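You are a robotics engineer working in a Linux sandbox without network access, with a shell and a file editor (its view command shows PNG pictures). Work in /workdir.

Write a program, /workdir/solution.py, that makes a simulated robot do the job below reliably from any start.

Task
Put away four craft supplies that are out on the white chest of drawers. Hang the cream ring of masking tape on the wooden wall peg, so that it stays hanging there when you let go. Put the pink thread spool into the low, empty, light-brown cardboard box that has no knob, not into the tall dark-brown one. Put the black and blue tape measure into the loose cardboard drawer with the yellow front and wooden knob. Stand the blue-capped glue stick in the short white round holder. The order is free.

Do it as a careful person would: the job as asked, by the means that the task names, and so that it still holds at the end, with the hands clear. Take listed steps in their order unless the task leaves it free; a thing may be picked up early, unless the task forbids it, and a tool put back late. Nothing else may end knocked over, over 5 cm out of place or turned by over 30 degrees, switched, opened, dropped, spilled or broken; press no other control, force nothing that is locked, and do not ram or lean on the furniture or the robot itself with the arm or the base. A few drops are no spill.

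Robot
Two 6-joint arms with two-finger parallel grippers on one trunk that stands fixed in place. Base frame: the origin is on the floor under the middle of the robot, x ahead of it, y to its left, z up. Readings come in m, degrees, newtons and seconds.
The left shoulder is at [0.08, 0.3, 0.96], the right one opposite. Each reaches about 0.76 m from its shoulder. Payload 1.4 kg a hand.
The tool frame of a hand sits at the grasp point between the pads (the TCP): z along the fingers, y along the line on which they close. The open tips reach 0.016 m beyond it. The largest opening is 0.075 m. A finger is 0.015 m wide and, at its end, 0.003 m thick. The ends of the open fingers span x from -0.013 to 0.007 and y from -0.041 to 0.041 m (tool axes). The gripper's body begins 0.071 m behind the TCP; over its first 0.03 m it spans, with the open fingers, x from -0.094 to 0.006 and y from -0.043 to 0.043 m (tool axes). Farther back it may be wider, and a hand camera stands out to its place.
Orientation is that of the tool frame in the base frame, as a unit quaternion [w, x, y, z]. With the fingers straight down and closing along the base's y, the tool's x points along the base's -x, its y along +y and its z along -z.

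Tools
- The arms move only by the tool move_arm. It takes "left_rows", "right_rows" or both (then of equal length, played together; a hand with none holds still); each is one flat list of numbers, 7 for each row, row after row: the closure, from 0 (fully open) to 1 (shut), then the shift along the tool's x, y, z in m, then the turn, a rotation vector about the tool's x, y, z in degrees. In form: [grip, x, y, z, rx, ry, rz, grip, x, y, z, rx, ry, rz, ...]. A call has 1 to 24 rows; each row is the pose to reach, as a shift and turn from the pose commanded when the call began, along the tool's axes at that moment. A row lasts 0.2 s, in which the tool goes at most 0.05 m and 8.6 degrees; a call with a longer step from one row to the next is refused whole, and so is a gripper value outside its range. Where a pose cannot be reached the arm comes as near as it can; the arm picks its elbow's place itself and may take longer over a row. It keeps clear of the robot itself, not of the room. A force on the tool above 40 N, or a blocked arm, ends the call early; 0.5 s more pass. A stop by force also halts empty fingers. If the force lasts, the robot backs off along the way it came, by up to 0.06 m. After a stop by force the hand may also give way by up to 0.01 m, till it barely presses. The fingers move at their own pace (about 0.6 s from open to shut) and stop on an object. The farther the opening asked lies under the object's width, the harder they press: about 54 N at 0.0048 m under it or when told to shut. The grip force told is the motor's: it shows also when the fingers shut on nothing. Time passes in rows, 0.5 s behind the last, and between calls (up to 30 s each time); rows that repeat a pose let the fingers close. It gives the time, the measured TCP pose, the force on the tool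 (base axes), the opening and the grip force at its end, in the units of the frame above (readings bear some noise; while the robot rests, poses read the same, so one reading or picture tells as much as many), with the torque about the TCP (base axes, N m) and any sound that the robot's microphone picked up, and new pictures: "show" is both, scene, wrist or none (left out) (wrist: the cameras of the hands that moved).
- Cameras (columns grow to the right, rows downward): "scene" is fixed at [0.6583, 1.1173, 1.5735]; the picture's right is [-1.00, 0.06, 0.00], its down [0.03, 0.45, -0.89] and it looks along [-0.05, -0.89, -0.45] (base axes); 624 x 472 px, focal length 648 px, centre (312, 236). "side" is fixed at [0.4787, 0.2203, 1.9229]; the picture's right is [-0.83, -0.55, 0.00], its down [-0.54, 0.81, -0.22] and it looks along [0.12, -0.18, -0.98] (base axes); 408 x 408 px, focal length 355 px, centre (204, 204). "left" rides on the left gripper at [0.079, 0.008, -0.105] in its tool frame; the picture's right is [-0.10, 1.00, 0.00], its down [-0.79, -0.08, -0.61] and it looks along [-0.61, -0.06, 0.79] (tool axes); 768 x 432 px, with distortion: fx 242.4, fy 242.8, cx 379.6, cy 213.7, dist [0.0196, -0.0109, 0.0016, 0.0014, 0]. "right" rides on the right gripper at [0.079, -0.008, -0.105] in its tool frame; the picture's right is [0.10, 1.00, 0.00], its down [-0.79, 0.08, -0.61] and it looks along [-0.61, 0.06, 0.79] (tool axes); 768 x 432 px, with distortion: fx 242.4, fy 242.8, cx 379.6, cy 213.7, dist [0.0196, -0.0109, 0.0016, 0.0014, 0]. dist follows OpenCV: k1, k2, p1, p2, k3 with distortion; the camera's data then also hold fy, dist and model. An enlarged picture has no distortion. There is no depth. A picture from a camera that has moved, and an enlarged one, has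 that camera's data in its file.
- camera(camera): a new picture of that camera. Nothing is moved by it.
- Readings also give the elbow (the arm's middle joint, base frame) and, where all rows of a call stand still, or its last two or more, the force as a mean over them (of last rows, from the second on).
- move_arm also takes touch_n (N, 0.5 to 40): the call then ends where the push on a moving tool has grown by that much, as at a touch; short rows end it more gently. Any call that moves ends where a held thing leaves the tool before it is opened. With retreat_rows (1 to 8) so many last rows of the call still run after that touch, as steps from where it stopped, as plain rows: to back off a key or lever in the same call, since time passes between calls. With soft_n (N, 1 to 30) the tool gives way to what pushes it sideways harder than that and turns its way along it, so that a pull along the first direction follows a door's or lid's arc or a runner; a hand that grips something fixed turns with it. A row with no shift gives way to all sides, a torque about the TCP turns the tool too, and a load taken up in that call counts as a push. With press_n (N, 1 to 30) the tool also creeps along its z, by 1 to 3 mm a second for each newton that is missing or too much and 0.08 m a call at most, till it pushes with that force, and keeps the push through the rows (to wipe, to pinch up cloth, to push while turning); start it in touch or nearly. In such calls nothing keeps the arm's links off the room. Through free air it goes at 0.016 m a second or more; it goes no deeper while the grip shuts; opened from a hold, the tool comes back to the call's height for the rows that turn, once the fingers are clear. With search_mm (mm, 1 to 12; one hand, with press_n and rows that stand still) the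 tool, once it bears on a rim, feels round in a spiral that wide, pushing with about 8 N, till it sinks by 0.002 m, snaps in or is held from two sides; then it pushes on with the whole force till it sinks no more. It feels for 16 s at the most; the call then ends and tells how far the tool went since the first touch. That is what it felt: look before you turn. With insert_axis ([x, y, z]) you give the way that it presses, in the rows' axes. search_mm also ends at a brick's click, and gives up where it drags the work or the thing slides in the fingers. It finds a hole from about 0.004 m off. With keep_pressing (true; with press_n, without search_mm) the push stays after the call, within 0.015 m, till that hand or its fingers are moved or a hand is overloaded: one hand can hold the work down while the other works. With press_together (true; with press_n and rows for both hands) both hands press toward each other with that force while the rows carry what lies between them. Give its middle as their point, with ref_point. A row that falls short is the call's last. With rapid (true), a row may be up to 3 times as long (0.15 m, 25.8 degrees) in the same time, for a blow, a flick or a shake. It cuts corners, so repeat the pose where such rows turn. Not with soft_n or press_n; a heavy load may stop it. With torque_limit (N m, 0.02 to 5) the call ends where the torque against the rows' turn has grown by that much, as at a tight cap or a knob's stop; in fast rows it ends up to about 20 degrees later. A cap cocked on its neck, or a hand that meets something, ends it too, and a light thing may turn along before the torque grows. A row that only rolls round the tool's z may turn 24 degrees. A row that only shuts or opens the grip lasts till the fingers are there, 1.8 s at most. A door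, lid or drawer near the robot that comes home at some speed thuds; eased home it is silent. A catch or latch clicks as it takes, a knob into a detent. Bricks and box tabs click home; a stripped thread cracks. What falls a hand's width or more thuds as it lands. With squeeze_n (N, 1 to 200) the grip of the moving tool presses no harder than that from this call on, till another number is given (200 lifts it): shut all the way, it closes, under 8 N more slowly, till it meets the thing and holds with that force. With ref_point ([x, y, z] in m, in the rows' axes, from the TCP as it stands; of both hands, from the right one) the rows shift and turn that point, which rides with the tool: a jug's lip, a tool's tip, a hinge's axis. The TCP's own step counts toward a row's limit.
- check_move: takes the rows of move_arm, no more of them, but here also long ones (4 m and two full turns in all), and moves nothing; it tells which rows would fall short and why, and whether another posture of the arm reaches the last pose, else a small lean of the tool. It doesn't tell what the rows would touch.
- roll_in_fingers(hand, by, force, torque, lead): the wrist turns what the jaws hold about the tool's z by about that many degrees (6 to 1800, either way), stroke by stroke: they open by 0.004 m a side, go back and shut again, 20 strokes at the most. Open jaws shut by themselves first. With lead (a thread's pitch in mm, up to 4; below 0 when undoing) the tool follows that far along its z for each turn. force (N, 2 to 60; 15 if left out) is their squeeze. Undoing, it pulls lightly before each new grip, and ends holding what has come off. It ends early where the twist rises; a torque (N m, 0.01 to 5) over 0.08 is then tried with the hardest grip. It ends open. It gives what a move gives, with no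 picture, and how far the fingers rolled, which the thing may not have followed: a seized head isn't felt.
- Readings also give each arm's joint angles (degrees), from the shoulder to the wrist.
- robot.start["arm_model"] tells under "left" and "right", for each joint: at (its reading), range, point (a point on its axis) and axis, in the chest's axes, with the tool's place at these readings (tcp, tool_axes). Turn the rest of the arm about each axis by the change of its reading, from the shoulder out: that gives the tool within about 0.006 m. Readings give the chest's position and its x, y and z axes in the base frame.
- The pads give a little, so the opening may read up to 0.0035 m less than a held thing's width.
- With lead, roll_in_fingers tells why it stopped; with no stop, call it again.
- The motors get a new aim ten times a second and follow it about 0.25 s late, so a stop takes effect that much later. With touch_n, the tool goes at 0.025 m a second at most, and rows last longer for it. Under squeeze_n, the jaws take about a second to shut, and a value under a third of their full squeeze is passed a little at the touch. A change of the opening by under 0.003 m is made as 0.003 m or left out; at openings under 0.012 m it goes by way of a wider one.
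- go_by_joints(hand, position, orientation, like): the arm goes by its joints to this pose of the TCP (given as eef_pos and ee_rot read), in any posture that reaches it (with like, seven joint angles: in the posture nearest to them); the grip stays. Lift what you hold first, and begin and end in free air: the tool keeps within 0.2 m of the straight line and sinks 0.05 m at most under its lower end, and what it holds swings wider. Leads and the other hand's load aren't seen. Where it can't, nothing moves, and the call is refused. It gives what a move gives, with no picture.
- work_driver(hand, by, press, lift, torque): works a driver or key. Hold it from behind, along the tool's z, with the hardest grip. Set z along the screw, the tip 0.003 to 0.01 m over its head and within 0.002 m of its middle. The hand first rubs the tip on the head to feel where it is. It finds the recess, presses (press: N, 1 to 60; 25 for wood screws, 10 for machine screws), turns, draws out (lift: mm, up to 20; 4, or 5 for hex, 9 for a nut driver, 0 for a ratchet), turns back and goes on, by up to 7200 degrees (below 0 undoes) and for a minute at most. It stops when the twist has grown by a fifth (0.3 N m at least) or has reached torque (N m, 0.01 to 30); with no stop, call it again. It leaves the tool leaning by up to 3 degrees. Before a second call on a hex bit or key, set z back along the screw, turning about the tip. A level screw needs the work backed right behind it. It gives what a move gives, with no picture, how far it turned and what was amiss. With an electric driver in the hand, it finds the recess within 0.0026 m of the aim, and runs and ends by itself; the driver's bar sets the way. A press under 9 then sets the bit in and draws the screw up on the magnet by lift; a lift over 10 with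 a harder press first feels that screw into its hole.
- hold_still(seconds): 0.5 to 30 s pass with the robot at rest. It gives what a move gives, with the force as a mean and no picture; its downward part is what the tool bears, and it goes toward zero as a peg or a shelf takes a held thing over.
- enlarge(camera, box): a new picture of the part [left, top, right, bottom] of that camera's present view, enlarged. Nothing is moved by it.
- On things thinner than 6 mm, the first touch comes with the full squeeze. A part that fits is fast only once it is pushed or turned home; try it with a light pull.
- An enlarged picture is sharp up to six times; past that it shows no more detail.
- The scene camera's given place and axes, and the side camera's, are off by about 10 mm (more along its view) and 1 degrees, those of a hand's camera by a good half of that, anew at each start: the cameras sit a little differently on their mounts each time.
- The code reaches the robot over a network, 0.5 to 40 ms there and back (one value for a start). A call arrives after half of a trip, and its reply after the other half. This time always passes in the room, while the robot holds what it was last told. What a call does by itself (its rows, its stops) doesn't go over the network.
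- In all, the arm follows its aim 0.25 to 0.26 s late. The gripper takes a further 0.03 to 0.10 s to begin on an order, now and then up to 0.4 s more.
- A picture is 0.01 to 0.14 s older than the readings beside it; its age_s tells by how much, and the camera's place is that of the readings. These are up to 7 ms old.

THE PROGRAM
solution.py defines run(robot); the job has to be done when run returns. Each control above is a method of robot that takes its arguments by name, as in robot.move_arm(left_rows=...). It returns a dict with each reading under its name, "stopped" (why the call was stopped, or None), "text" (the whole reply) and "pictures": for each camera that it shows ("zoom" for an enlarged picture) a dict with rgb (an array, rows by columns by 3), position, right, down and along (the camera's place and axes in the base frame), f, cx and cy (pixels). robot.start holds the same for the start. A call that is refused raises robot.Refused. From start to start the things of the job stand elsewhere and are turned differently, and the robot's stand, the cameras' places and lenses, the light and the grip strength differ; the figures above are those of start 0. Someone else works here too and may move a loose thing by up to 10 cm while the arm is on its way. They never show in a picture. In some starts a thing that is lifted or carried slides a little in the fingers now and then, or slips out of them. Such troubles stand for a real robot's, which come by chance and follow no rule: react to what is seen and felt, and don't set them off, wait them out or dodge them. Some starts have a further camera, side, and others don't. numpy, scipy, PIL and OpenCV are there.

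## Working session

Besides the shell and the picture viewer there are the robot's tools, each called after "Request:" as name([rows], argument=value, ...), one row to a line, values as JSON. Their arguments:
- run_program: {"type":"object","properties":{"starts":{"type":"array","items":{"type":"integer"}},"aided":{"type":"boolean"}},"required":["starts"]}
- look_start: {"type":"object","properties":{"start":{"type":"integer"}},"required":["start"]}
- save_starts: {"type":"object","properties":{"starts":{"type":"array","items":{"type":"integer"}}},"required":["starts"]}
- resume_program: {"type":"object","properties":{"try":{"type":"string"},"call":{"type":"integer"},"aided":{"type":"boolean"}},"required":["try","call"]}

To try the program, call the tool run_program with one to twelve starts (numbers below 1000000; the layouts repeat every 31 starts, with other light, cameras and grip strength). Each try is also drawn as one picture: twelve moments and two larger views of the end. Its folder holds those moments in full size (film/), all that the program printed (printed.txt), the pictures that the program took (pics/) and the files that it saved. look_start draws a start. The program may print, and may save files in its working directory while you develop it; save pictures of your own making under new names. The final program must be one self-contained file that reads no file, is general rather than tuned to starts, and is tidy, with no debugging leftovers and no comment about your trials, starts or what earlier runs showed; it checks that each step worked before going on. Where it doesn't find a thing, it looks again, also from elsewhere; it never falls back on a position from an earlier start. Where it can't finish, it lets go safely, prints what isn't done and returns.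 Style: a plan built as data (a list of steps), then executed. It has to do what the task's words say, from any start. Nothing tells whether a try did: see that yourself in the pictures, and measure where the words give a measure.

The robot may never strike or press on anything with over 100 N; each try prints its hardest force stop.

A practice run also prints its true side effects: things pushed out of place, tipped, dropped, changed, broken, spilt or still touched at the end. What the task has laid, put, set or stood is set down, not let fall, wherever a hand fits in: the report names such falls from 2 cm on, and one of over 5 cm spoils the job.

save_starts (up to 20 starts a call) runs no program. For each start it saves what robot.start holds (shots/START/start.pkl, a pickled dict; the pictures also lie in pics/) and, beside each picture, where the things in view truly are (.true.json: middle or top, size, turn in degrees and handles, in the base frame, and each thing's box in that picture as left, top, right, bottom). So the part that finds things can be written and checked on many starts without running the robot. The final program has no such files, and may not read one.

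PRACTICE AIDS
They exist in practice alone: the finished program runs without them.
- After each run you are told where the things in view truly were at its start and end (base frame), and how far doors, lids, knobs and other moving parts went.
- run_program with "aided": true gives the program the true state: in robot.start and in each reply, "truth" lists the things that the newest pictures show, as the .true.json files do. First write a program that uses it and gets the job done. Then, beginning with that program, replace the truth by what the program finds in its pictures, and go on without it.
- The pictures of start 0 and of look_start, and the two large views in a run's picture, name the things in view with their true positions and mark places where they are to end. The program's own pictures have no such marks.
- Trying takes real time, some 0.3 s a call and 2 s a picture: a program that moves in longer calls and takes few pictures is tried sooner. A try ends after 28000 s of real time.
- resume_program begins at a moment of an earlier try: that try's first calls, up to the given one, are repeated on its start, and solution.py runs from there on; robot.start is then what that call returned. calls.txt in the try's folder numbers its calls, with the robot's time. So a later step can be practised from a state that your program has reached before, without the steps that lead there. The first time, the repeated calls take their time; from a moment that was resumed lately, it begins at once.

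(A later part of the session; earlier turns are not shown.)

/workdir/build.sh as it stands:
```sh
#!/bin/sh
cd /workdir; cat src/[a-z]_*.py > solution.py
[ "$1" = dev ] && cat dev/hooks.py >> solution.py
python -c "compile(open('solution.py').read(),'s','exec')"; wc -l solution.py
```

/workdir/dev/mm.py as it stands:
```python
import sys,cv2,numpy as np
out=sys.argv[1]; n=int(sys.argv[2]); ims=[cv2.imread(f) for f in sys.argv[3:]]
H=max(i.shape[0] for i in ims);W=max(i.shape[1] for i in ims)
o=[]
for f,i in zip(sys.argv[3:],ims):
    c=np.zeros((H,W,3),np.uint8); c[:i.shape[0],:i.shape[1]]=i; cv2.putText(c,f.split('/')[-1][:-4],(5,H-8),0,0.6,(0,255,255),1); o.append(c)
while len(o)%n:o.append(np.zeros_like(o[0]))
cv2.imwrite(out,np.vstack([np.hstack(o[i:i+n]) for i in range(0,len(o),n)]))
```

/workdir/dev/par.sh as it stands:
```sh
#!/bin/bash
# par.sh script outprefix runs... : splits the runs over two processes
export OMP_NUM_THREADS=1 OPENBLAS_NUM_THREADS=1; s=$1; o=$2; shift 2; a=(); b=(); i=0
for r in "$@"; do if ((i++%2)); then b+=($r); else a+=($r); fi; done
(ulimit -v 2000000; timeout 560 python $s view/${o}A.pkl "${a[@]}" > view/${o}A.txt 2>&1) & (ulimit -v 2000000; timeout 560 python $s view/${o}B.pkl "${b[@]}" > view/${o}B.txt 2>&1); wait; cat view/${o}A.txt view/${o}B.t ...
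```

```bash
cd /workdir; grep -n "" runs/010_start62/dev.txt | sed -n '/#14[0-9]/,$p' | grep -v "rows to" | cut -c1-230 | head -70
```

```text
222:[ 94]    off [-1.2  0.3 -0.7] [ 0.1 -0.4  0. ]
223:[ 95] LOOK #141 *rin 0.7/0.24(1 -2 -0|81/80) peg 0.6/0.45
225:[ 95]    off [0.2 0.3 1.7] [-0.1  0.  -0.1]
226:[ 95] LOOK #143 *rin 0.7/0.21(0 -1 -1|80/80) peg 0.6/0.39
230:[ 95]    off [1.3 1.1 1.4] [-0.1 -0.2  0.3]
231:[ 96] LOOK #147 *rin 0.7/0.20(-0 -1 -1|80/80) peg 0.6/0.39
233:[ 96]    off [ 0.2  1.  -0.8] [-0.1  0.5 -0.1]
234:[ 96]    put ring [412.3  76.9 246.4] tilt 80 ()
238:[ 96]    off [-1.3 -1.6  5.4] [-0.1 -0.9  0.1]
239:[ 96] LOOK #152 rin 0.8/0.04(-6 -6 6|78/84) peg 0.4/0.35
240:[ 97] LOOK #153 !rin 0.8/0.04(-6 -6 6|78/84) peg 0.9/0.16
241:[ 97] ROUTE left room 30
244:[ 98] LOOK #156 spo 0.6/0.14 glu 0.5/0.13(16 19 2|33/0) mea 0.9/0.19 !rin 0.0/0.00(-7 -6 7|78/84) tum 0.5/0.27 hol 0.6/0.09 tal 0.7/0.34 dra 0.7/0.28 box 0.8/0.34 sta 0.6/0.34
245:[ 98] ROUTE left room 30
247:[100] LOOK #158 spo 0.4/0.15 glu 0.9/0.09(15 18 3|33/0) mea 0.8/0.12 !rin 0.0/0.00(-7 -6 7|78/84) !hol 0.7/0.06 tal 0.7/0.34 dra 0.6/0.27 box 0.8/0.31 sta 0.8/0.11
248:[101] ROUTE left room 30
250:[102] LOOK #160 glu 0.5/0.14(15 18 3|33/0) mea 0.6/0.15 !rin 0.9/0.07(-7 -6 7|78/84) tum 0.8/0.39 hol 0.7/0.17 tal 0.6/0.40 dra 0.5/0.31 box 0.8/0.42 peg 1.0/0.27
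251:[103] ROUTE left room 30
253:[103] ROUTE right room 30
256:[104] LOOK #164 spo 0.6/0.30 glu 0.5/0.31(15 18 3|32/0) mea 0.5/0.29 rin 0.8/0.25(-7 -6 7|78/84) tum 0.8/0.46 hol 0.9/0.16 tal 0.7/0.24 dra 0.4/0.23 box 0.9/0.39 sta 0.7/0.29 peg 0.7/0.35
257:[104] ROUTE right room 30
259:[105]    put glue [ 124.6 -396.3   48.8] tilt 0 ()
260:[105] LOOK #166 spo 0.3/0.03 mea 0.5/0.12 hol 0.8/0.18 tal 0.6/0.36 dra 0.7/0.31 box 0.7/0.37
261:[108] LOOK #167 glu 0.9/0.00(12 -14 -3|0/0) mea 0.4/0.27 rin 0.8/0.17(-8 -7 5|77/84) tum 0.8/0.49 !hol 0.8/0.07 dra 0.7/0.37 !box 0.6/0.05 sta 0.8/0.21 peg 0.7/0.33
262:[108]    put glue [ 124.7 -378.3   48.8] tilt 0 ()
263:[110] LOOK #168 spo 0.5/0.01 glu 0.9/0.23(12 4 -3|0/0) mea 0.4/0.25 rin 0.8/0.16(-9 -7 4|77/84) tum 0.8/0.48 !hol 0.7/0.12 dra 0.7/0.36 !box 0.6/0.05 sta 0.8/0.21 peg 0.7/0.32
264:[110] ROUTE right room 30
266:[111] LOOK #170 glu 0.7/0.44(7 2 -3|0/0) mea 0.5/0.22 rin 0.8/0.19(-9 -7 4|77/84) tum 0.8/0.47 !hol 0.4/0.11 dra 0.7/0.36 box 0.4/0.30 peg 0.7/0.29
267:[111] ROUTE right room 30
269:[112] LOOK #172 spo 0.3/0.31 mea 0.5/0.33 rin 0.8/0.25(-9 -7 4|77/84) tum 0.8/0.55 hol 0.7/0.17 tal 0.6/0.30 dra 0.7/0.40 box 0.6/0.34 sta 0.8/0.28 peg 0.7/0.28
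270:[112] ROUTE right room 30
272:[113] LOOK #174 mea 0.5/0.11 hol 0.8/0.16 tal 0.6/0.38 dra 0.6/0.30 box 0.7/0.37
273:[114] LOOK #175 mea 0.4/0.29 rin 0.9/0.22(-9 -7 3|77/84) tum 0.8/0.51 hol 0.7/0.13 dra 0.6/0.39 sta 0.8/0.22 peg 0.6/0.34
274:[115] END
```

```bash
cd /workdir; r=runs/010_start62; python dev/mm.py view/a.png 2 $r/look_147.jpg $r/look_152.jpg $r/look_156.jpg $r/look_158.jpg $r/look_164.jpg $r/look_166.jpg $r/look_167.jpg $r/look_170.jpg
```

```text
(no output)
```

View /workdir/view/a.png

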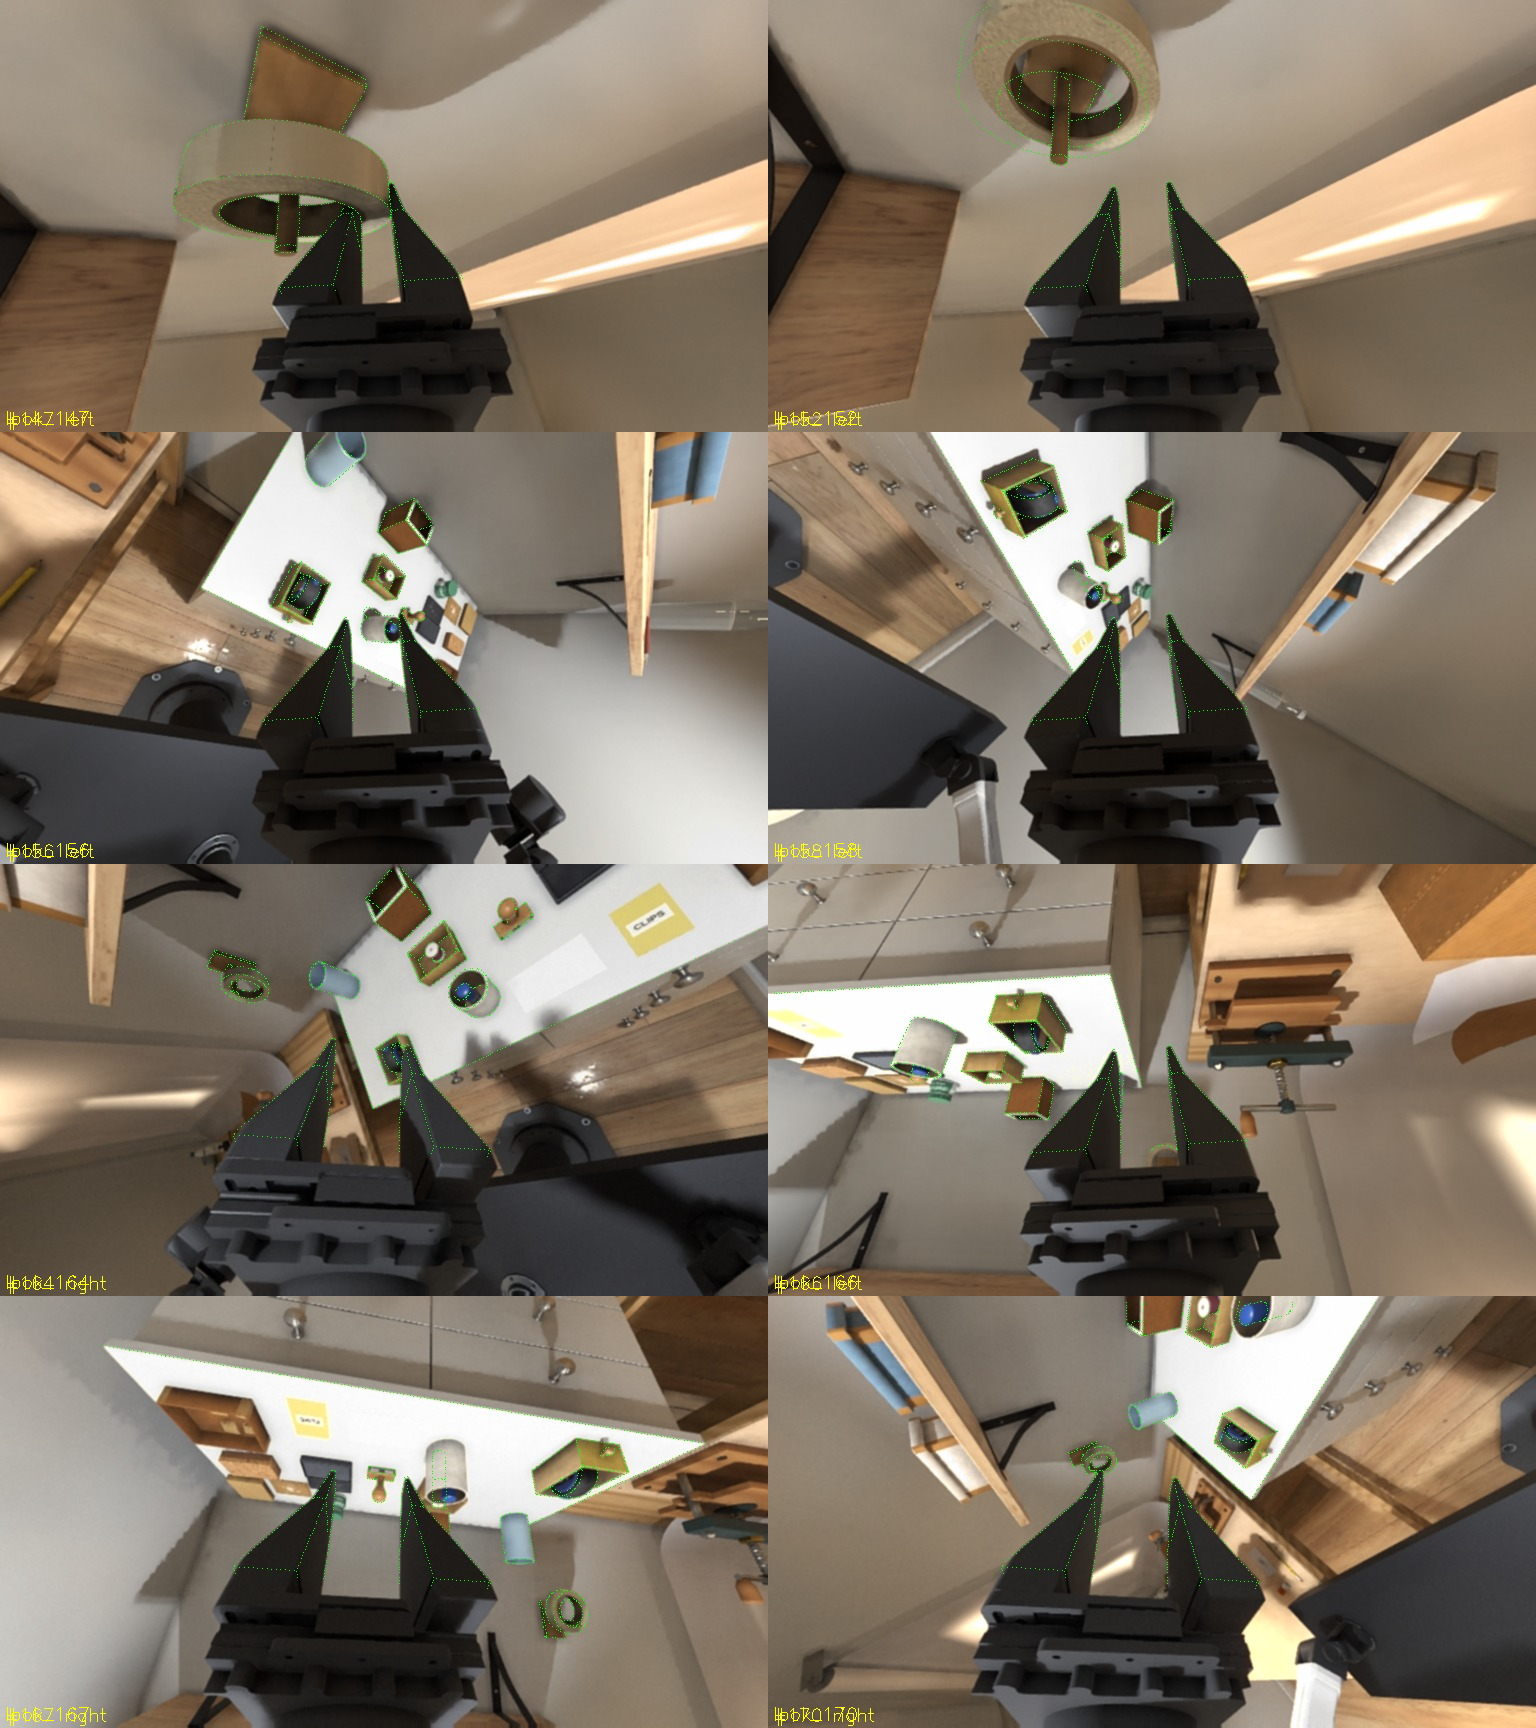

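```bash
cd /workdir; dev/par.sh dev/t_surv3.py s $(ls runs | grep -E "^(008|010)")
```

```text
008_start2 28s miss  -1>-1 -2>-1 spo 0.19 glu 0.42 mea 0.28 rin 0.52 tum 0.44 hol 0.38 tal 0.38 dra 0.34 box 0.39 sta 0.31 peg 0.35 peg [474.  78. 273.]
008_start32 31s miss  -2>-2 -3>-2 spo 0.25 glu 0.45 mea 0.19 rin 0.49 tum 0.38 hol 0.37 tal 0.28 dra 0.38 box 0.40 sta 0.30 peg 0.37 peg [471.  76. 276.]
008_start39 30s miss  -4>-6 -6>-6 spo 0.20 glu 0.41 mea 0.28 rin 0.50 tum 0.35 hol 0.34 tal 0.24 dra 0.31 box 0.39 sta 0.29 peg 0.39 peg [475.  78. 273.]
008_start5 28s miss  -3>-4 -6>-6 spo 0.20 glu 0.44 mea 0.28 rin 0.51 tum 0.41 hol 0.39 tal 0.34 dra 0.36 box 0.41 sta 0.31 peg 0.37 peg [472.  75. 275.]
010_start40 33s miss  -7>-10 -7>-11 spo 0.25 glu 0.42 mea 0.20 rin 0.42 tum 0.31 hol 0.32 tal 0.28 dra 0.35 box 0.35 sta 0.26 peg 0.37 peg [481.  81. 269.]
010_start62 27s miss  -5>-6 -7>-7 spo 0.29 glu 0.44 mea 0.27 rin 0.45 tum 0.41 hol 0.35 tal 0.37 dra 0.36 box 0.43 sta 0.32 peg 0.41 peg [481.  82. 271.]
010_start70 28s miss  -4>-4 -1>-0 spo 0.20 glu 0.42 mea 0.25 rin 0.48 tum 0.35 hol 0.30 tal 0.27 dra 0.29 box 0.38 sta 0.28 peg 0.37 peg [474.  76. 275.]
010_start94 31s miss  -4>-5 -4>-5 spo 0.29(5 -1) glu 0.53 mea 0.19 rin 0.50 tum 0.39 hol 0.40 tal 0.28 dra 0.39 box 0.42 sta 0.32 peg 0.41 peg [472.  77. 274.]
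008_start31 32s miss  -6>-8 -7>-8 spo 0.18(6 -2) glu 0.34 mea 0.19 rin 0.40 tum 0.37 hol 0.30 tal 0.32 dra 0.29 box 0.35 sta 0.28 peg 0.34 peg [480.  82. 271.]
008_start34 32s miss  -2>-2 -3>-4 spo 0.21 glu 0.42 mea 0.22 rin 0.49 tum 0.45 hol 0.37 tal 0.31 dra 0.33 box 0.37 sta 0.28 peg 0.33 peg [478.  79. 273.]
008_start4 30s miss  -1>-3 -6>-7 spo 0.21 glu 0.39 mea 0.25 rin 0.47 tum 0.33 hol 0.35 tal 0.31 dra 0.35 box 0.39 sta 0.31 peg 0.35 peg [477.  80. 271.]
008_start53 30s miss  -2>-3 -2>-2 spo 0.22 glu 0.48 mea 0.24 rin 0.45 tum 0.38 hol 0.32 tal 0.28 dra 0.34 box 0.35 sta 0.28 peg 0.34 peg [479.  80. 272.]
010_start41 29s miss  -3>-3 -2>-2 spo 0.17 glu 0.43 mea 0.28 rin 0.49 tum 0.40 hol 0.34 tal 0.36 dra 0.32 box 0.38 sta 0.28 peg 0.35 peg [478.  80. 273.]
010_start65 27s miss  -4>-4 -5>-5 spo 0.21 glu 0.44 mea 0.25 rin 0.51 tum 0.43 hol 0.39 tal 0.34 dra 0.35 box 0.39 sta 0.32 peg 0.25 peg [482.  81. 270.]
010_start84 28s miss  -5>-6 -5>-6 spo 0.30 glu 0.51 mea 0.27 rin 0.51 tum 0.42 hol 0.37 tal 0.34 dra 0.35 box 0.40 sta 0.31 peg 0.26 peg [476.  78. 272.]
```

```bash
cd /workdir; ./build.sh dev
```

```text
1772 solution.py
```

Request:
run_program(starts=[93,125,96,115,114,106,107,110,112,118], aided=true)

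```text
start 93: the program ran to its end; ended at 293 s after 152 calls; force stops 0; side effects: none; picture: runs/011_start93/film.png
truly, at the start (base frame, m): masking tape middle [0.63, 0.16, 0.852], turned -90.0 degrees; wall peg top [0.842, 0.305, 1.121], turned -90.0 degrees; thread spool middle [0.57, -0.02, 0.86], turned -90.0 degrees; brown cardboard box middle [0.67, -0.12, 0.865], turned -90.0 degrees; tape measure middle [0.49, 0.179, 0.873], turned 0.0 degrees; unfitted cardboard drawer middle [0.492, 0.07, 0.867], turned -90.0 degrees; glue stick middle [0.47, -0.07, 0.888], turned -90.0 degrees; short cardboard holder top [0.53, -0.16, 0.843], turned -90.0 degrees; index card middle [0.5, -0.28, 0.84], turned -88.0 degrees; sticky label middle [0.5, -0.41, 0.841], turned -90.0 degrees; label backing card middle [0.5, -0.41, 0.84], turned -90.0 degrees; short cardboard holder middle [0.53, -0.16, 0.887], turned -90.0 degrees; pencil middle [0.27, 0.418, 0.764], turned -4.0 degrees; rubber stamp middle [0.63, -0.27, 0.879], turned -90.0 degrees; pencilled card middle [0.3, 0.505, 0.761], turned -4.0 degrees; press platen middle [0.56, 0.51, 0.848], slid to 0.0 (shut 0.0, open 0.056)
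truly, at the end (base frame, m): masking tape middle [0.828, 0.305, 1.084], turned -88.0 degrees; wall peg top [0.842, 0.305, 1.121], turned -90.0 degrees; thread spool middle [0.674, -0.13, 0.864], turned -116.0 degrees; brown cardboard box middle [0.667, -0.121, 0.865], turned -91.0 degrees; tape measure middle [0.503, 0.071, 0.877], turned -2.0 degrees; unfitted cardboard drawer middle [0.492, 0.07, 0.867], turned -90.0 degrees; glue stick middle [0.533, -0.16, 0.892], turned -89.0 degrees; short cardboard holder top [0.53, -0.16, 0.843], turned -90.0 degrees; index card middle [0.5, -0.28, 0.84], turned -88.0 degrees; pencil middle [0.27, 0.418, 0.764], turned -4.0 degrees; sticky label middle [0.5, -0.41, 0.841], turned -90.0 degrees; label backing card middle [0.5, -0.41, 0.84], turned -90.0 degrees; press screw handle middle [0.56, 0.489, 0.998], turned to 0.0 degrees (shut 0.0, open 2520.0); short cardboard holder middle [0.53, -0.16, 0.887], turned -90.0 degrees; pencilled card middle [0.3, 0.505, 0.761], turned -4.0 degrees; rubber stamp middle [0.63, -0.27, 0.879], turned -90.0 degrees
truly, parts that move: press platen slides from 0 (shut) to 56 (open) mm: 0 at the start, 0 to 0 on the way, 0 at the end; press screw handle turns from 0 (shut) to 2520 (open) degrees: 0 at the start, 0 to 0 on the way, 0 at the end; red cardboard drawer slides from 0 (shut) to 82 (open) mm: 0 at the start, 0 to 0 on the way, 0 at the end; brown cardboard drawer slides from 0 (shut) to 82 (open) mm: 0 at the start, 0 to 0 on the way, 0 at the end; top left craft chest drawer slides from 0 (shut) to 373 (open) mm: 0 at the start, 0 to 0 on the way, 0 at the end; second left craft chest drawer slides from 0 (shut) to 373 (open) mm: 0 at the start, 0 to 0 on the way, 0 at the end
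Setback: the peg is not where it was.
Done: put the tape measure into the drawer.
Done: stand the glue stick in the holder.
Done: put the thread spool into the box.
Done: hang the masking tape on the peg.

start 125: the program ran to its end; ended at 288 s after 150 calls; force stops 0; side effects: none; picture: runs/011_start125/film.png
truly, at the start (base frame, m): masking tape middle [0.53, 0.21, 0.852], turned -90.0 degrees; wall peg top [0.742, 0.355, 1.121], turned -90.0 degrees; thread spool middle [0.582, -0.058, 0.86], turned 112.0 degrees; brown cardboard box middle [0.621, -0.155, 0.865], turned -104.0 degrees; tape measure middle [0.407, 0.227, 0.873], turned -145.0 degrees; unfitted cardboard drawer middle [0.38, 0.108, 0.867], turned 101.0 degrees; glue stick middle [0.446, 0.026, 0.888], turned 78.0 degrees; short cardboard holder top [0.43, -0.11, 0.843], turned -90.0 degrees; sticky label middle [0.4, -0.36, 0.841], turned -90.0 degrees; label backing card middle [0.4, -0.36, 0.84], turned -90.0 degrees; index card middle [0.4, -0.23, 0.84], turned -88.0 degrees; rubber stamp middle [0.53, -0.22, 0.879], turned -90.0 degrees; cardboard offcut middle [0.399, -0.468, 0.846], turned -88.0 degrees; ink pad middle [0.58, -0.34, 0.848], turned -90.0 degrees; cardboard offcut middle [0.441, -0.47, 0.846], turned -93.0 degrees; short cardboard holder middle [0.43, -0.11, 0.887], turned -90.0 degrees
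truly, at the end (base frame, m): masking tape middle [0.747, 0.355, 1.082], turned -87.0 degrees; wall peg top [0.742, 0.355, 1.121], turned -90.0 degrees; thread spool middle [0.633, -0.154, 0.864], turned 134.0 degrees; brown cardboard box middle [0.624, -0.154, 0.865], turned -103.0 degrees; tape measure middle [0.376, 0.107, 0.877], turned -167.0 degrees; unfitted cardboard drawer middle [0.38, 0.107, 0.867], turned 101.0 degrees; glue stick middle [0.436, -0.111, 0.892], turned 77.0 degrees; short cardboard holder top [0.43, -0.11, 0.843], turned -90.0 degrees; sticky label middle [0.4, -0.36, 0.841], turned -90.0 degrees; label backing card middle [0.4, -0.36, 0.84], turned -90.0 degrees; index card middle [0.4, -0.23, 0.84], turned -88.0 degrees; cardboard offcut middle [0.399, -0.468, 0.846], turned -88.0 degrees; short cardboard holder middle [0.43, -0.11, 0.887], turned -90.0 degrees; press screw handle middle [0.46, 0.539, 0.998], turned to 0.0 degrees (shut 0.0, open 2520.0); cardboard offcut middle [0.441, -0.47, 0.846], turned -93.0 degrees; cardboard offcut middle [0.398, -0.51, 0.846], turned -94.0 degrees
truly, parts that move: press screw handle turns from 0 (shut) to 2520 (open) degrees: 0 at the start, 0 to 0 on the way, 0 at the end; press platen slides from 0 (shut) to 56 (open) mm: 0 at the start, 0 to 0 on the way, 0 at the end; top left craft chest drawer slides from 0 (shut) to 373 (open) mm: 0 at the start, 0 to 0 on the way, 0 at the end
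Done: put the tape measure into the drawer.
Done: stand the glue stick in the holder.
Done: put the thread spool into the box.
Done: hang the masking tape on the peg.

start 96: the program ran to its end; ended at 392 s after 197 calls; force stops 0; side effects: none; picture: runs/011_start96/film.png
truly, at the start (base frame, m): masking tape middle [0.58, 0.11, 0.852], turned -90.0 degrees; wall peg top [0.792, 0.255, 1.121], turned -90.0 degrees; thread spool middle [0.663, -0.061, 0.86], turned -121.0 degrees; brown cardboard box middle [0.571, -0.054, 0.865], turned 94.0 degrees; tape measure middle [0.453, 0.127, 0.873], turned -59.0 degrees; unfitted cardboard drawer middle [0.431, 0.02, 0.867], turned -99.0 degrees; glue stick middle [0.399, -0.212, 0.888], turned -74.0 degrees; short cardboard holder top [0.48, -0.21, 0.843], turned -90.0 degrees; index card middle [0.45, -0.33, 0.84], turned -88.0 degrees; press platen middle [0.51, 0.46, 0.848], slid to 0.0 (shut 0.0, open 0.056); short cardboard holder middle [0.48, -0.21, 0.887], turned -90.0 degrees; press screw handle middle [0.51, 0.439, 0.998], turned to 0.0 degrees (shut 0.0, open 2520.0); sticky label middle [0.45, -0.46, 0.841], turned -90.0 degrees; label backing card middle [0.45, -0.46, 0.84], turned -90.0 degrees; pencil middle [0.22, 0.368, 0.764], turned -4.0 degrees; pencilled card middle [0.25, 0.455, 0.761], turned -4.0 degrees
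truly, at the end (base frame, m): masking tape middle [0.799, 0.256, 1.082], turned -92.0 degrees; wall peg top [0.792, 0.255, 1.121], turned -90.0 degrees; thread spool middle [0.586, -0.047, 0.864], turned -138.0 degrees; brown cardboard box middle [0.568, -0.055, 0.865], turned 94.0 degrees; tape measure middle [0.466, -0.015, 0.877], turned -19.0 degrees; unfitted cardboard drawer middle [0.455, -0.01, 0.867], turned -104.0 degrees; glue stick middle [0.489, -0.209, 0.892], turned -74.0 degrees; short cardboard holder top [0.48, -0.21, 0.843], turned -90.0 degrees; press screw handle middle [0.51, 0.439, 0.998], turned to 0.0 degrees (shut 0.0, open 2520.0); index card middle [0.45, -0.33, 0.84], turned -88.0 degrees; short cardboard holder middle [0.48, -0.21, 0.887], turned -90.0 degrees; pencil middle [0.22, 0.368, 0.764], turned -4.0 degrees; sticky label middle [0.45, -0.46, 0.841], turned -90.0 degrees; label backing card middle [0.45, -0.46, 0.84], turned -90.0 degrees; pencilled card middle [0.25, 0.455, 0.761], turned -4.0 degrees; press platen middle [0.51, 0.46, 0.848], slid to 0.0 (shut 0.0, open 0.056)
truly, parts that move: press platen slides from 0 (shut) to 56 (open) mm: 0 at the start, 0 to 0 on the way, 0 at the end; press screw handle turns from 0 (shut) to 2520 (open) degrees: 0 at the start, 0 to 0 on the way, 0 at the end; red cardboard drawer slides from 0 (shut) to 82 (open) mm: 0 at the start, 0 to 0 on the way, 0 at the end; brown cardboard drawer slides from 0 (shut) to 82 (open) mm: 0 at the start, 0 to 0 on the way, 0 at the end; top left craft chest drawer slides from 0 (shut) to 373 (open) mm: 0 at the start, 0 to 0 on the way, 0 at the end; second left craft chest drawer slides from 0 (shut) to 373 (open) mm: 0 at the start, 0 to 0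 on the way, 0 at the end
Setback: the measure has left the fingers.
Setback: the measure has left the fingers.
Setback: the measure has left the fingers.
Done: put the tape measure into the drawer.
Done: stand the glue stick in the holder.
Done: put the thread spool into the box.
Done: hang the masking tape on the peg.

start 115: the program did not end by itself; ended at 37 s after 18 calls; force stops 0; side effects: none; picture: runs/011_start115/film.png
truly, at the start (base frame, m): masking tape middle [0.575, 0.083, 0.852], turned 14.0 degrees; wall peg top [0.792, 0.255, 1.121], turned -90.0 degrees; thread spool middle [0.555, -0.09, 0.86], turned -172.0 degrees; brown cardboard box middle [0.64, -0.215, 0.865], turned -100.0 degrees; tape measure middle [0.423, 0.104, 0.873], turned 2.0 degrees; unfitted cardboard drawer middle [0.446, 0.011, 0.867], turned -179.0 degrees; glue stick middle [0.5, -0.088, 0.888], turned 61.0 degrees; short cardboard holder top [0.48, -0.21, 0.843], turned -90.0 degrees; index card middle [0.45, -0.33, 0.84], turned -88.0 degrees; short cardboard holder middle [0.48, -0.21, 0.887], turned -90.0 degrees; press platen middle [0.51, 0.46, 0.848], slid to 0.0 (shut 0.0, open 0.056); press screw handle middle [0.51, 0.439, 0.998], turned to 0.0 degrees (shut 0.0, open 2520.0); sticky label middle [0.45, -0.46, 0.841], turned -90.0 degrees; label backing card middle [0.45, -0.46, 0.84], turned -90.0 degrees; pencil middle [0.22, 0.368, 0.764], turned -4.0 degrees; pencilled card middle [0.25, 0.455, 0.761], turned -4.0 degrees
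truly, at the end (base frame, m): masking tape middle [0.575, 0.083, 0.852], turned 14.0 degrees; wall peg top [0.792, 0.255, 1.121], turned -90.0 degrees; thread spool middle [0.555, -0.09, 0.86], turned -172.0 degrees; brown cardboard box middle [0.64, -0.215, 0.865], turned -100.0 degrees; tape measure middle [0.423, 0.104, 0.873], turned 2.0 degrees; unfitted cardboard drawer middle [0.446, 0.011, 0.867], turned -179.0 degrees; glue stick middle [0.5, -0.088, 0.888], turned 61.0 degrees; short cardboard holder top [0.48, -0.21, 0.843], turned -90.0 degrees; press screw handle middle [0.51, 0.439, 0.998], turned to 0.0 degrees (shut 0.0, open 2520.0); index card middle [0.45, -0.33, 0.84], turned -88.0 degrees; short cardboard holder middle [0.48, -0.21, 0.887], turned -90.0 degrees; pencil middle [0.22, 0.368, 0.764], turned -4.0 degrees; sticky label middle [0.45, -0.46, 0.841], turned -90.0 degrees; label backing card middle [0.45, -0.46, 0.84], turned -90.0 degrees; pencilled card middle [0.25, 0.455, 0.761], turned -4.0 degrees; press platen middle [0.51, 0.46, 0.848], slid to 0.0 (shut 0.0, open 0.056)
truly, parts that move: press platen slides from 0 (shut) to 56 (open) mm: 0 at the start, 0 to 0 on the way, 0 at the end; press screw handle turns from 0 (shut) to 2520 (open) degrees: 0 at the start, 0 to 0 on the way, 0 at the end; red cardboard drawer slides from 0 (shut) to 82 (open) mm: 0 at the start, 0 to 0 on the way, 0 at the end; brown cardboard drawer slides from 0 (shut) to 82 (open) mm: 0 at the start, 0 to 0 on the way, 0 at the end

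start 114: the program ran to its end; ended at 309 s after 155 calls; force stops 0; side effects: none; picture: runs/011_start114/film.png
truly, at the start (base frame, m): masking tape middle [0.53, 0.16, 0.852], turned -90.0 degrees; wall peg top [0.742, 0.305, 1.121], turned -90.0 degrees; thread spool middle [0.47, -0.02, 0.86], turned -90.0 degrees; brown cardboard box middle [0.57, -0.12, 0.865], turned -90.0 degrees; tape measure middle [0.39, 0.179, 0.873], turned 0.0 degrees; unfitted cardboard drawer middle [0.392, 0.07, 0.867], turned -90.0 degrees; glue stick middle [0.37, -0.07, 0.888], turned -90.0 degrees; short cardboard holder top [0.43, -0.16, 0.843], turned -90.0 degrees; index card middle [0.4, -0.28, 0.84], turned -88.0 degrees; sticky label middle [0.4, -0.41, 0.841], turned -90.0 degrees; label backing card middle [0.4, -0.41, 0.84], turned -90.0 degrees; rubber stamp middle [0.53, -0.27, 0.879], turned -90.0 degrees; short cardboard holder middle [0.43, -0.16, 0.887], turned -90.0 degrees; ink pad middle [0.58, -0.39, 0.848], turned -90.0 degrees; press platen middle [0.46, 0.51, 0.848], slid to 0.0 (shut 0.0, open 0.056); press screw handle middle [0.46, 0.489, 0.998], turned to 0.0 degrees (shut 0.0, open 2520.0)
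truly, at the end (base frame, m): masking tape middle [0.749, 0.304, 1.082], turned -86.0 degrees; wall peg top [0.742, 0.305, 1.121], turned -90.0 degrees; thread spool middle [0.582, -0.125, 0.864], turned -59.0 degrees; brown cardboard box middle [0.57, -0.12, 0.865], turned -90.0 degrees; tape measure middle [0.403, 0.069, 0.877], turned 0.0 degrees; unfitted cardboard drawer middle [0.392, 0.07, 0.867], turned -90.0 degrees; glue stick middle [0.427, -0.16, 0.892], turned -83.0 degrees; short cardboard holder top [0.43, -0.16, 0.843], turned -90.0 degrees; index card middle [0.4, -0.28, 0.84], turned -88.0 degrees; press screw handle middle [0.46, 0.489, 0.998], turned to 0.0 degrees (shut 0.0, open 2520.0); short cardboard holder middle [0.43, -0.16, 0.887], turned -90.0 degrees; sticky label middle [0.4, -0.41, 0.841], turned -90.0 degrees; label backing card middle [0.4, -0.41, 0.84], turned -90.0 degrees; rubber stamp middle [0.53, -0.27, 0.879], turned -90.0 degrees; cardboard offcut middle [0.399, -0.518, 0.846], turned -88.0 degrees; press platen middle [0.46, 0.51, 0.848], slid to 0.0 (shut 0.0, open 0.056)
truly, parts that move: press platen slides from 0 (shut) to 56 (open) mm: 0 at the start, 0 to 0 on the way, 0 at the end; press screw handle turns from 0 (shut) to 2520 (open) degrees: 0 at the start, 0 to 0 on the way, 0 at the end; top right craft chest drawer slides from 0 (shut) to 373 (open) mm: 0 at the start, 0 to 0 on the way, 0 at the end; top left craft chest drawer slides from 0 (shut) to 373 (open) mm: 0 at the start, 0 to 0 on the way, 0 at the end; second left craft chest drawer slides from 0 (shut) to 373 (open) mm: 0 at the start, 0 to 0 on the way, 0 at the end
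Setback: the spool is not where it was.
Done: put the tape measure into the drawer.
Done: stand the glue stick in the holder.
Done: put the thread spool into the box.
Done: hang the masking tape on the peg.

start 106: the program ran to its end; ended at 319 s after 162 calls; force stops 0; side effects: none; picture: runs/011_start106/film.png
truly, at the start (base frame, m): masking tape middle [0.58, 0.11, 0.852], turned -90.0 degrees; wall peg top [0.792, 0.255, 1.121], turned -90.0 degrees; thread spool middle [0.52, -0.07, 0.86], turned -90.0 degrees; brown cardboard box middle [0.62, -0.17, 0.865], turned -90.0 degrees; tape measure middle [0.44, 0.129, 0.873], turned 0.0 degrees; unfitted cardboard drawer middle [0.442, 0.02, 0.867], turned -90.0 degrees; glue stick middle [0.42, -0.12, 0.888], turned -90.0 degrees; short cardboard holder top [0.48, -0.21, 0.843], turned -90.0 degrees; index card middle [0.45, -0.33, 0.84], turned -88.0 degrees; short cardboard holder middle [0.48, -0.21, 0.887], turned -90.0 degrees; press platen middle [0.51, 0.46, 0.848], slid to 0.0 (shut 0.0, open 0.056); press screw handle middle [0.51, 0.439, 0.998], turned to 0.0 degrees (shut 0.0, open 2520.0); sticky label middle [0.45, -0.46, 0.841], turned -90.0 degrees; label backing card middle [0.45, -0.46, 0.84], turned -90.0 degrees; pencil middle [0.22, 0.368, 0.764], turned -4.0 degrees; pencilled card middle [0.25, 0.455, 0.761], turned -4.0 degrees
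truly, at the end (base frame, m): masking tape middle [0.798, 0.256, 1.081], turned -79.0 degrees; wall peg top [0.792, 0.255, 1.121], turned -90.0 degrees; thread spool middle [0.633, -0.175, 0.864], turned -96.0 degrees; brown cardboard box middle [0.62, -0.17, 0.865], turned -90.0 degrees; tape measure middle [0.454, 0.018, 0.877], turned -1.0 degrees; unfitted cardboard drawer middle [0.442, 0.02, 0.867], turned -90.0 degrees; glue stick middle [0.482, -0.207, 0.892], turned -74.0 degrees; short cardboard holder top [0.48, -0.21, 0.843], turned -90.0 degrees; press screw handle middle [0.51, 0.439, 0.998], turned to 0.0 degrees (shut 0.0, open 2520.0); index card middle [0.45, -0.33, 0.84], turned -88.0 degrees; short cardboard holder middle [0.48, -0.21, 0.887], turned -90.0 degrees; sticky label middle [0.45, -0.46, 0.841], turned -90.0 degrees; label backing card middle [0.45, -0.46, 0.84], turned -90.0 degrees; pencil middle [0.22, 0.368, 0.764], turned -4.0 degrees; pencilled card middle [0.25, 0.455, 0.761], turned -4.0 degrees; press platen middle [0.51, 0.46, 0.848], slid to 0.0 (shut 0.0, open 0.056)
truly, parts that move: press platen slides from 0 (shut) to 56 (open) mm: 0 at the start, 0 to 0 on the way, 0 at the end; press screw handle turns from 0 (shut) to 2520 (open) degrees: 0 at the start, 0 to 0 on the way, 0 at the end; red cardboard drawer slides from 0 (shut) to 82 (open) mm: 0 at the start, 0 to 0 on the way, 0 at the end; brown cardboard drawer slides from 0 (shut) to 82 (open) mm: 0 at the start, 0 to 0 on the way, 0 at the end; top left craft chest drawer slides from 0 (shut) to 373 (open) mm: 0 at the start, 0 to 0 on the way, 0 at the end; second left craft chest drawer slides from 0 (shut) to 373 (open) mm: 0 at the start, 0 to 0 on the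 way, 0 at the end
Setback: the peg is not where it was.
Setback: the ring is not where it was.
Done: put the tape measure into the drawer.
Done: stand the glue stick in the holder.
Done: put the thread spool into the box.
Done: hang the masking tape on the peg.

start 107: the program did not end by itself; ended at 37 s after 18 calls; force stops 0; side effects: none; picture: runs/011_start107/film.png
truly, at the start (base frame, m): masking tape middle [0.58, 0.11, 0.852], turned -90.0 degrees; wall peg top [0.792, 0.255, 1.121], turned -90.0 degrees; thread spool middle [0.52, -0.07, 0.86], turned -90.0 degrees; brown cardboard box middle [0.62, -0.17, 0.865], turned -90.0 degrees; tape measure middle [0.44, 0.129, 0.873], turned 0.0 degrees; unfitted cardboard drawer middle [0.442, 0.02, 0.867], turned -90.0 degrees; glue stick middle [0.42, -0.12, 0.888], turned -90.0 degrees; short cardboard holder top [0.48, -0.21, 0.843], turned -90.0 degrees; index card middle [0.45, -0.33, 0.84], turned -88.0 degrees; short cardboard holder middle [0.48, -0.21, 0.887], turned -90.0 degrees; press platen middle [0.51, 0.46, 0.848], slid to 0.0 (shut 0.0, open 0.056); press screw handle middle [0.51, 0.439, 0.998], turned to 0.0 degrees (shut 0.0, open 2520.0); sticky label middle [0.45, -0.46, 0.841], turned -90.0 degrees; label backing card middle [0.45, -0.46, 0.84], turned -90.0 degrees; pencil middle [0.22, 0.368, 0.764], turned -4.0 degrees; pencilled card middle [0.25, 0.455, 0.761], turned -4.0 degrees
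truly, at the end (base frame, m): masking tape middle [0.58, 0.11, 0.852], turned -90.0 degrees; wall peg top [0.792, 0.255, 1.121], turned -90.0 degrees; thread spool middle [0.52, -0.07, 0.86], turned -90.0 degrees; brown cardboard box middle [0.62, -0.17, 0.865], turned -90.0 degrees; tape measure middle [0.44, 0.129, 0.873], turned 0.0 degrees; unfitted cardboard drawer middle [0.442, 0.02, 0.867], turned -90.0 degrees; glue stick middle [0.42, -0.12, 0.888], turned -90.0 degrees; short cardboard holder top [0.48, -0.21, 0.843], turned -90.0 degrees; press screw handle middle [0.51, 0.439, 0.998], turned to 0.0 degrees (shut 0.0, open 2520.0); index card middle [0.45, -0.33, 0.84], turned -88.0 degrees; short cardboard holder middle [0.48, -0.21, 0.887], turned -90.0 degrees; pencil middle [0.22, 0.368, 0.764], turned -4.0 degrees; sticky label middle [0.45, -0.46, 0.841], turned -90.0 degrees; label backing card middle [0.45, -0.46, 0.84], turned -90.0 degrees; pencilled card middle [0.25, 0.455, 0.761], turned -4.0 degrees; press platen middle [0.51, 0.46, 0.848], slid to 0.0 (shut 0.0, open 0.056)
truly, parts that move: press platen slides from 0 (shut) to 56 (open) mm: 0 at the start, 0 to 0 on the way, 0 at the end; press screw handle turns from 0 (shut) to 2520 (open) degrees: 0 at the start, 0 to 0 on the way, 0 at the end; brown cardboard drawer slides from 0 (shut) to 82 (open) mm: 0 at the start, 0 to 0 on the way, 0 at the end

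start 110: the program ran to its end; ended at 305 s after 158 calls; force stops 0; side effects: none; picture: runs/011_start110/film.png
truly, at the start (base frame, m): masking tape middle [0.58, 0.11, 0.852], turned -90.0 degrees; wall peg top [0.792, 0.255, 1.121], turned -90.0 degrees; thread spool middle [0.52, -0.07, 0.86], turned -90.0 degrees; brown cardboard box middle [0.62, -0.17, 0.865], turned -90.0 degrees; tape measure middle [0.44, 0.129, 0.873], turned 0.0 degrees; unfitted cardboard drawer middle [0.442, 0.02, 0.867], turned -90.0 degrees; glue stick middle [0.42, -0.12, 0.888], turned -90.0 degrees; short cardboard holder top [0.48, -0.21, 0.843], turned -90.0 degrees; index card middle [0.45, -0.33, 0.84], turned -88.0 degrees; press platen middle [0.51, 0.46, 0.848], slid to 0.0 (shut 0.0, open 0.056); short cardboard holder middle [0.48, -0.21, 0.887], turned -90.0 degrees; press screw handle middle [0.51, 0.439, 0.998], turned to 0.0 degrees (shut 0.0, open 2520.0); sticky label middle [0.45, -0.46, 0.841], turned -90.0 degrees; label backing card middle [0.45, -0.46, 0.84], turned -90.0 degrees; pencil middle [0.22, 0.368, 0.764], turned -4.0 degrees; pencilled card middle [0.25, 0.455, 0.761], turned -4.0 degrees
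truly, at the end (base frame, m): masking tape middle [0.803, 0.255, 1.08], turned -79.0 degrees; wall peg top [0.792, 0.255, 1.121], turned -90.0 degrees; thread spool middle [0.63, -0.174, 0.864], turned -136.0 degrees; brown cardboard box middle [0.62, -0.17, 0.865], turned -90.0 degrees; tape measure middle [0.454, 0.02, 0.877], turned 0.0 degrees; unfitted cardboard drawer middle [0.442, 0.02, 0.867], turned -90.0 degrees; glue stick middle [0.488, -0.207, 0.892], turned -91.0 degrees; short cardboard holder top [0.48, -0.21, 0.843], turned -90.0 degrees; press screw handle middle [0.51, 0.439, 0.998], turned to 0.0 degrees (shut 0.0, open 2520.0); short cardboard holder middle [0.48, -0.21, 0.887], turned -90.0 degrees; index card middle [0.45, -0.33, 0.84], turned -88.0 degrees; pencil middle [0.22, 0.368, 0.764], turned -4.0 degrees; sticky label middle [0.45, -0.46, 0.841], turned -90.0 degrees; label backing card middle [0.45, -0.46, 0.84], turned -90.0 degrees; pencilled card middle [0.25, 0.455, 0.761], turned -4.0 degrees; press platen middle [0.51, 0.46, 0.848], slid to 0.0 (shut 0.0, open 0.056)
truly, parts that move: press platen slides from 0 (shut) to 56 (open) mm: 0 at the start, 0 to 0 on the way, 0 at the end; press screw handle turns from 0 (shut) to 2520 (open) degrees: 0 at the start, 0 to 0 on the way, 0 at the end; red cardboard drawer slides from 0 (shut) to 82 (open) mm: 0 at the start, 0 to 0 on the way, 0 at the end; brown cardboard drawer slides from 0 (shut) to 82 (open) mm: 0 at the start, 0 to 0 on the way, 0 at the end; top left craft chest drawer slides from 0 (shut) to 373 (open) mm: 0 at the start, 0 to 0 on the way, 0 at the end
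Setback: the peg is not where it was.
Done: put the tape measure into the drawer.
Done: stand the glue stick in the holder.
Done: put the thread spool into the box.
Done: hang the masking tape on the peg.

start 112: the program ran to its end; ended at 297 s after 157 calls; force stops 0; side effects: none; picture: runs/011_start112/film.png
truly, at the start (base frame, m): masking tape middle [0.58, 0.11, 0.852], turned -90.0 degrees; wall peg top [0.792, 0.255, 1.121], turned -90.0 degrees; thread spool middle [0.52, -0.07, 0.86], turned -90.0 degrees; brown cardboard box middle [0.62, -0.17, 0.865], turned -90.0 degrees; tape measure middle [0.44, 0.129, 0.873], turned 0.0 degrees; unfitted cardboard drawer middle [0.442, 0.02, 0.867], turned -90.0 degrees; glue stick middle [0.42, -0.12, 0.888], turned -90.0 degrees; short cardboard holder top [0.48, -0.21, 0.843], turned -90.0 degrees; index card middle [0.45, -0.33, 0.84], turned -88.0 degrees; short cardboard holder middle [0.48, -0.21, 0.887], turned -90.0 degrees; press platen middle [0.51, 0.46, 0.848], slid to 0.0 (shut 0.0, open 0.056); press screw handle middle [0.51, 0.439, 0.998], turned to 0.0 degrees (shut 0.0, open 2520.0); sticky label middle [0.45, -0.46, 0.841], turned -90.0 degrees; label backing card middle [0.45, -0.46, 0.84], turned -90.0 degrees; pencil middle [0.22, 0.368, 0.764], turned -4.0 degrees; pencilled card middle [0.25, 0.455, 0.761], turned -4.0 degrees
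truly, at the end (base frame, m): masking tape middle [0.8, 0.255, 1.082], turned -88.0 degrees; wall peg top [0.792, 0.255, 1.121], turned -90.0 degrees; thread spool middle [0.634, -0.174, 0.864], turned -116.0 degrees; brown cardboard box middle [0.62, -0.17, 0.865], turned -90.0 degrees; tape measure middle [0.454, 0.02, 0.877], turned -2.0 degrees; unfitted cardboard drawer middle [0.442, 0.02, 0.867], turned -90.0 degrees; glue stick middle [0.482, -0.207, 0.892], turned -100.0 degrees; short cardboard holder top [0.48, -0.21, 0.843], turned -90.0 degrees; index card middle [0.45, -0.33, 0.84], turned -88.0 degrees; press screw handle middle [0.51, 0.439, 0.998], turned to 0.0 degrees (shut 0.0, open 2520.0); short cardboard holder middle [0.48, -0.21, 0.887], turned -90.0 degrees; sticky label middle [0.45, -0.46, 0.841], turned -90.0 degrees; label backing card middle [0.45, -0.46, 0.84], turned -90.0 degrees; pencil middle [0.22, 0.368, 0.764], turned -4.0 degrees; pencilled card middle [0.25, 0.455, 0.761], turned -4.0 degrees; rubber stamp middle [0.58, -0.32, 0.879], turned -90.0 degrees
truly, parts that move: press platen slides from 0 (shut) to 56 (open) mm: 0 at the start, 0 to 0 on the way, 0 at the end; press screw handle turns from 0 (shut) to 2520 (open) degrees: 0 at the start, 0 to 0 on the way, 0 at the end; top left craft chest drawer slides from 0 (shut) to 373 (open) mm: 0 at the start, 0 to 0 on the way, 0 at the end
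Done: put the tape measure into the drawer.
Done: stand the glue stick in the holder.
Done: put the thread spool into the box.
Done: hang the masking tape on the peg.

start 118: the program ran to its end; ended at 334 s after 161 calls; force stops 0; side effects: none; picture: runs/011_start118/film.png
truly, at the start (base frame, m): masking tape middle [0.58, 0.11, 0.852], turned -90.0 degrees; wall peg top [0.792, 0.255, 1.121], turned -90.0 degrees; thread spool middle [0.52, -0.07, 0.86], turned -90.0 degrees; brown cardboard box middle [0.62, -0.17, 0.865], turned -90.0 degrees; tape measure middle [0.44, 0.129, 0.873], turned 0.0 degrees; unfitted cardboard drawer middle [0.442, 0.02, 0.867], turned -90.0 degrees; glue stick middle [0.42, -0.12, 0.888], turned -90.0 degrees; short cardboard holder top [0.48, -0.21, 0.843], turned -90.0 degrees; index card middle [0.45, -0.33, 0.84], turned -88.0 degrees; short cardboard holder middle [0.48, -0.21, 0.887], turned -90.0 degrees; press platen middle [0.51, 0.46, 0.848], slid to 0.0 (shut 0.0, open 0.056); press screw handle middle [0.51, 0.439, 0.998], turned to 0.0 degrees (shut 0.0, open 2520.0); sticky label middle [0.45, -0.46, 0.841], turned -90.0 degrees; label backing card middle [0.45, -0.46, 0.84], turned -90.0 degrees; pencil middle [0.22, 0.368, 0.764], turned -4.0 degrees; pencilled card middle [0.25, 0.455, 0.761], turned -4.0 degrees
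truly, at the end (base frame, m): masking tape middle [0.795, 0.256, 1.081], turned -87.0 degrees; wall peg top [0.792, 0.255, 1.121], turned -90.0 degrees; thread spool middle [0.631, -0.181, 0.864], turned -68.0 degrees; brown cardboard box middle [0.62, -0.171, 0.865], turned -90.0 degrees; tape measure middle [0.456, 0.019, 0.877], turned 0.0 degrees; unfitted cardboard drawer middle [0.442, 0.02, 0.867], turned -90.0 degrees; glue stick middle [0.48, -0.207, 0.892], turned -91.0 degrees; short cardboard holder top [0.48, -0.21, 0.843], turned -90.0 degrees; press screw handle middle [0.51, 0.439, 0.998], turned to 0.0 degrees (shut 0.0, open 2520.0); index card middle [0.45, -0.33, 0.84], turned -88.0 degrees; short cardboard holder middle [0.48, -0.21, 0.887], turned -90.0 degrees; sticky label middle [0.45, -0.46, 0.841], turned -90.0 degrees; label backing card middle [0.45, -0.46, 0.84], turned -90.0 degrees; pencil middle [0.22, 0.368, 0.764], turned -4.0 degrees; pencilled card middle [0.25, 0.455, 0.761], turned -4.0 degrees; rubber stamp middle [0.58, -0.32, 0.879], turned -90.0 degrees
truly, parts that move: press platen slides from 0 (shut) to 56 (open) mm: 0 at the start, 0 to 0 on the way, 0 at the end; press screw handle turns from 0 (shut) to 2520 (open) degrees: 0 at the start, 0 to 0 on the way, 0 at the end; red cardboard drawer slides from 0 (shut) to 82 (open) mm: 0 at the start, 0 to 0 on the way, 0 at the end; brown cardboard drawer slides from 0 (shut) to 82 (open) mm: 0 at the start, 0 to 0 on the way, 0 at the end; top left craft chest drawer slides from 0 (shut) to 373 (open) mm: 0 at the start, 0 to 0 on the way, 0 at the end; second left craft chest drawer slides from 0 (shut) to 373 (open) mm: 0 at the start, 0 to 0 on the way, 0 at the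 end
Setback: the spool is not where it was.
Setback: the spool is not where it was.
Done: put the tape measure into the drawer.
Done: stand the glue stick in the holder.
Done: put the thread spool into the box.
Done: hang the masking tape on the peg.
```

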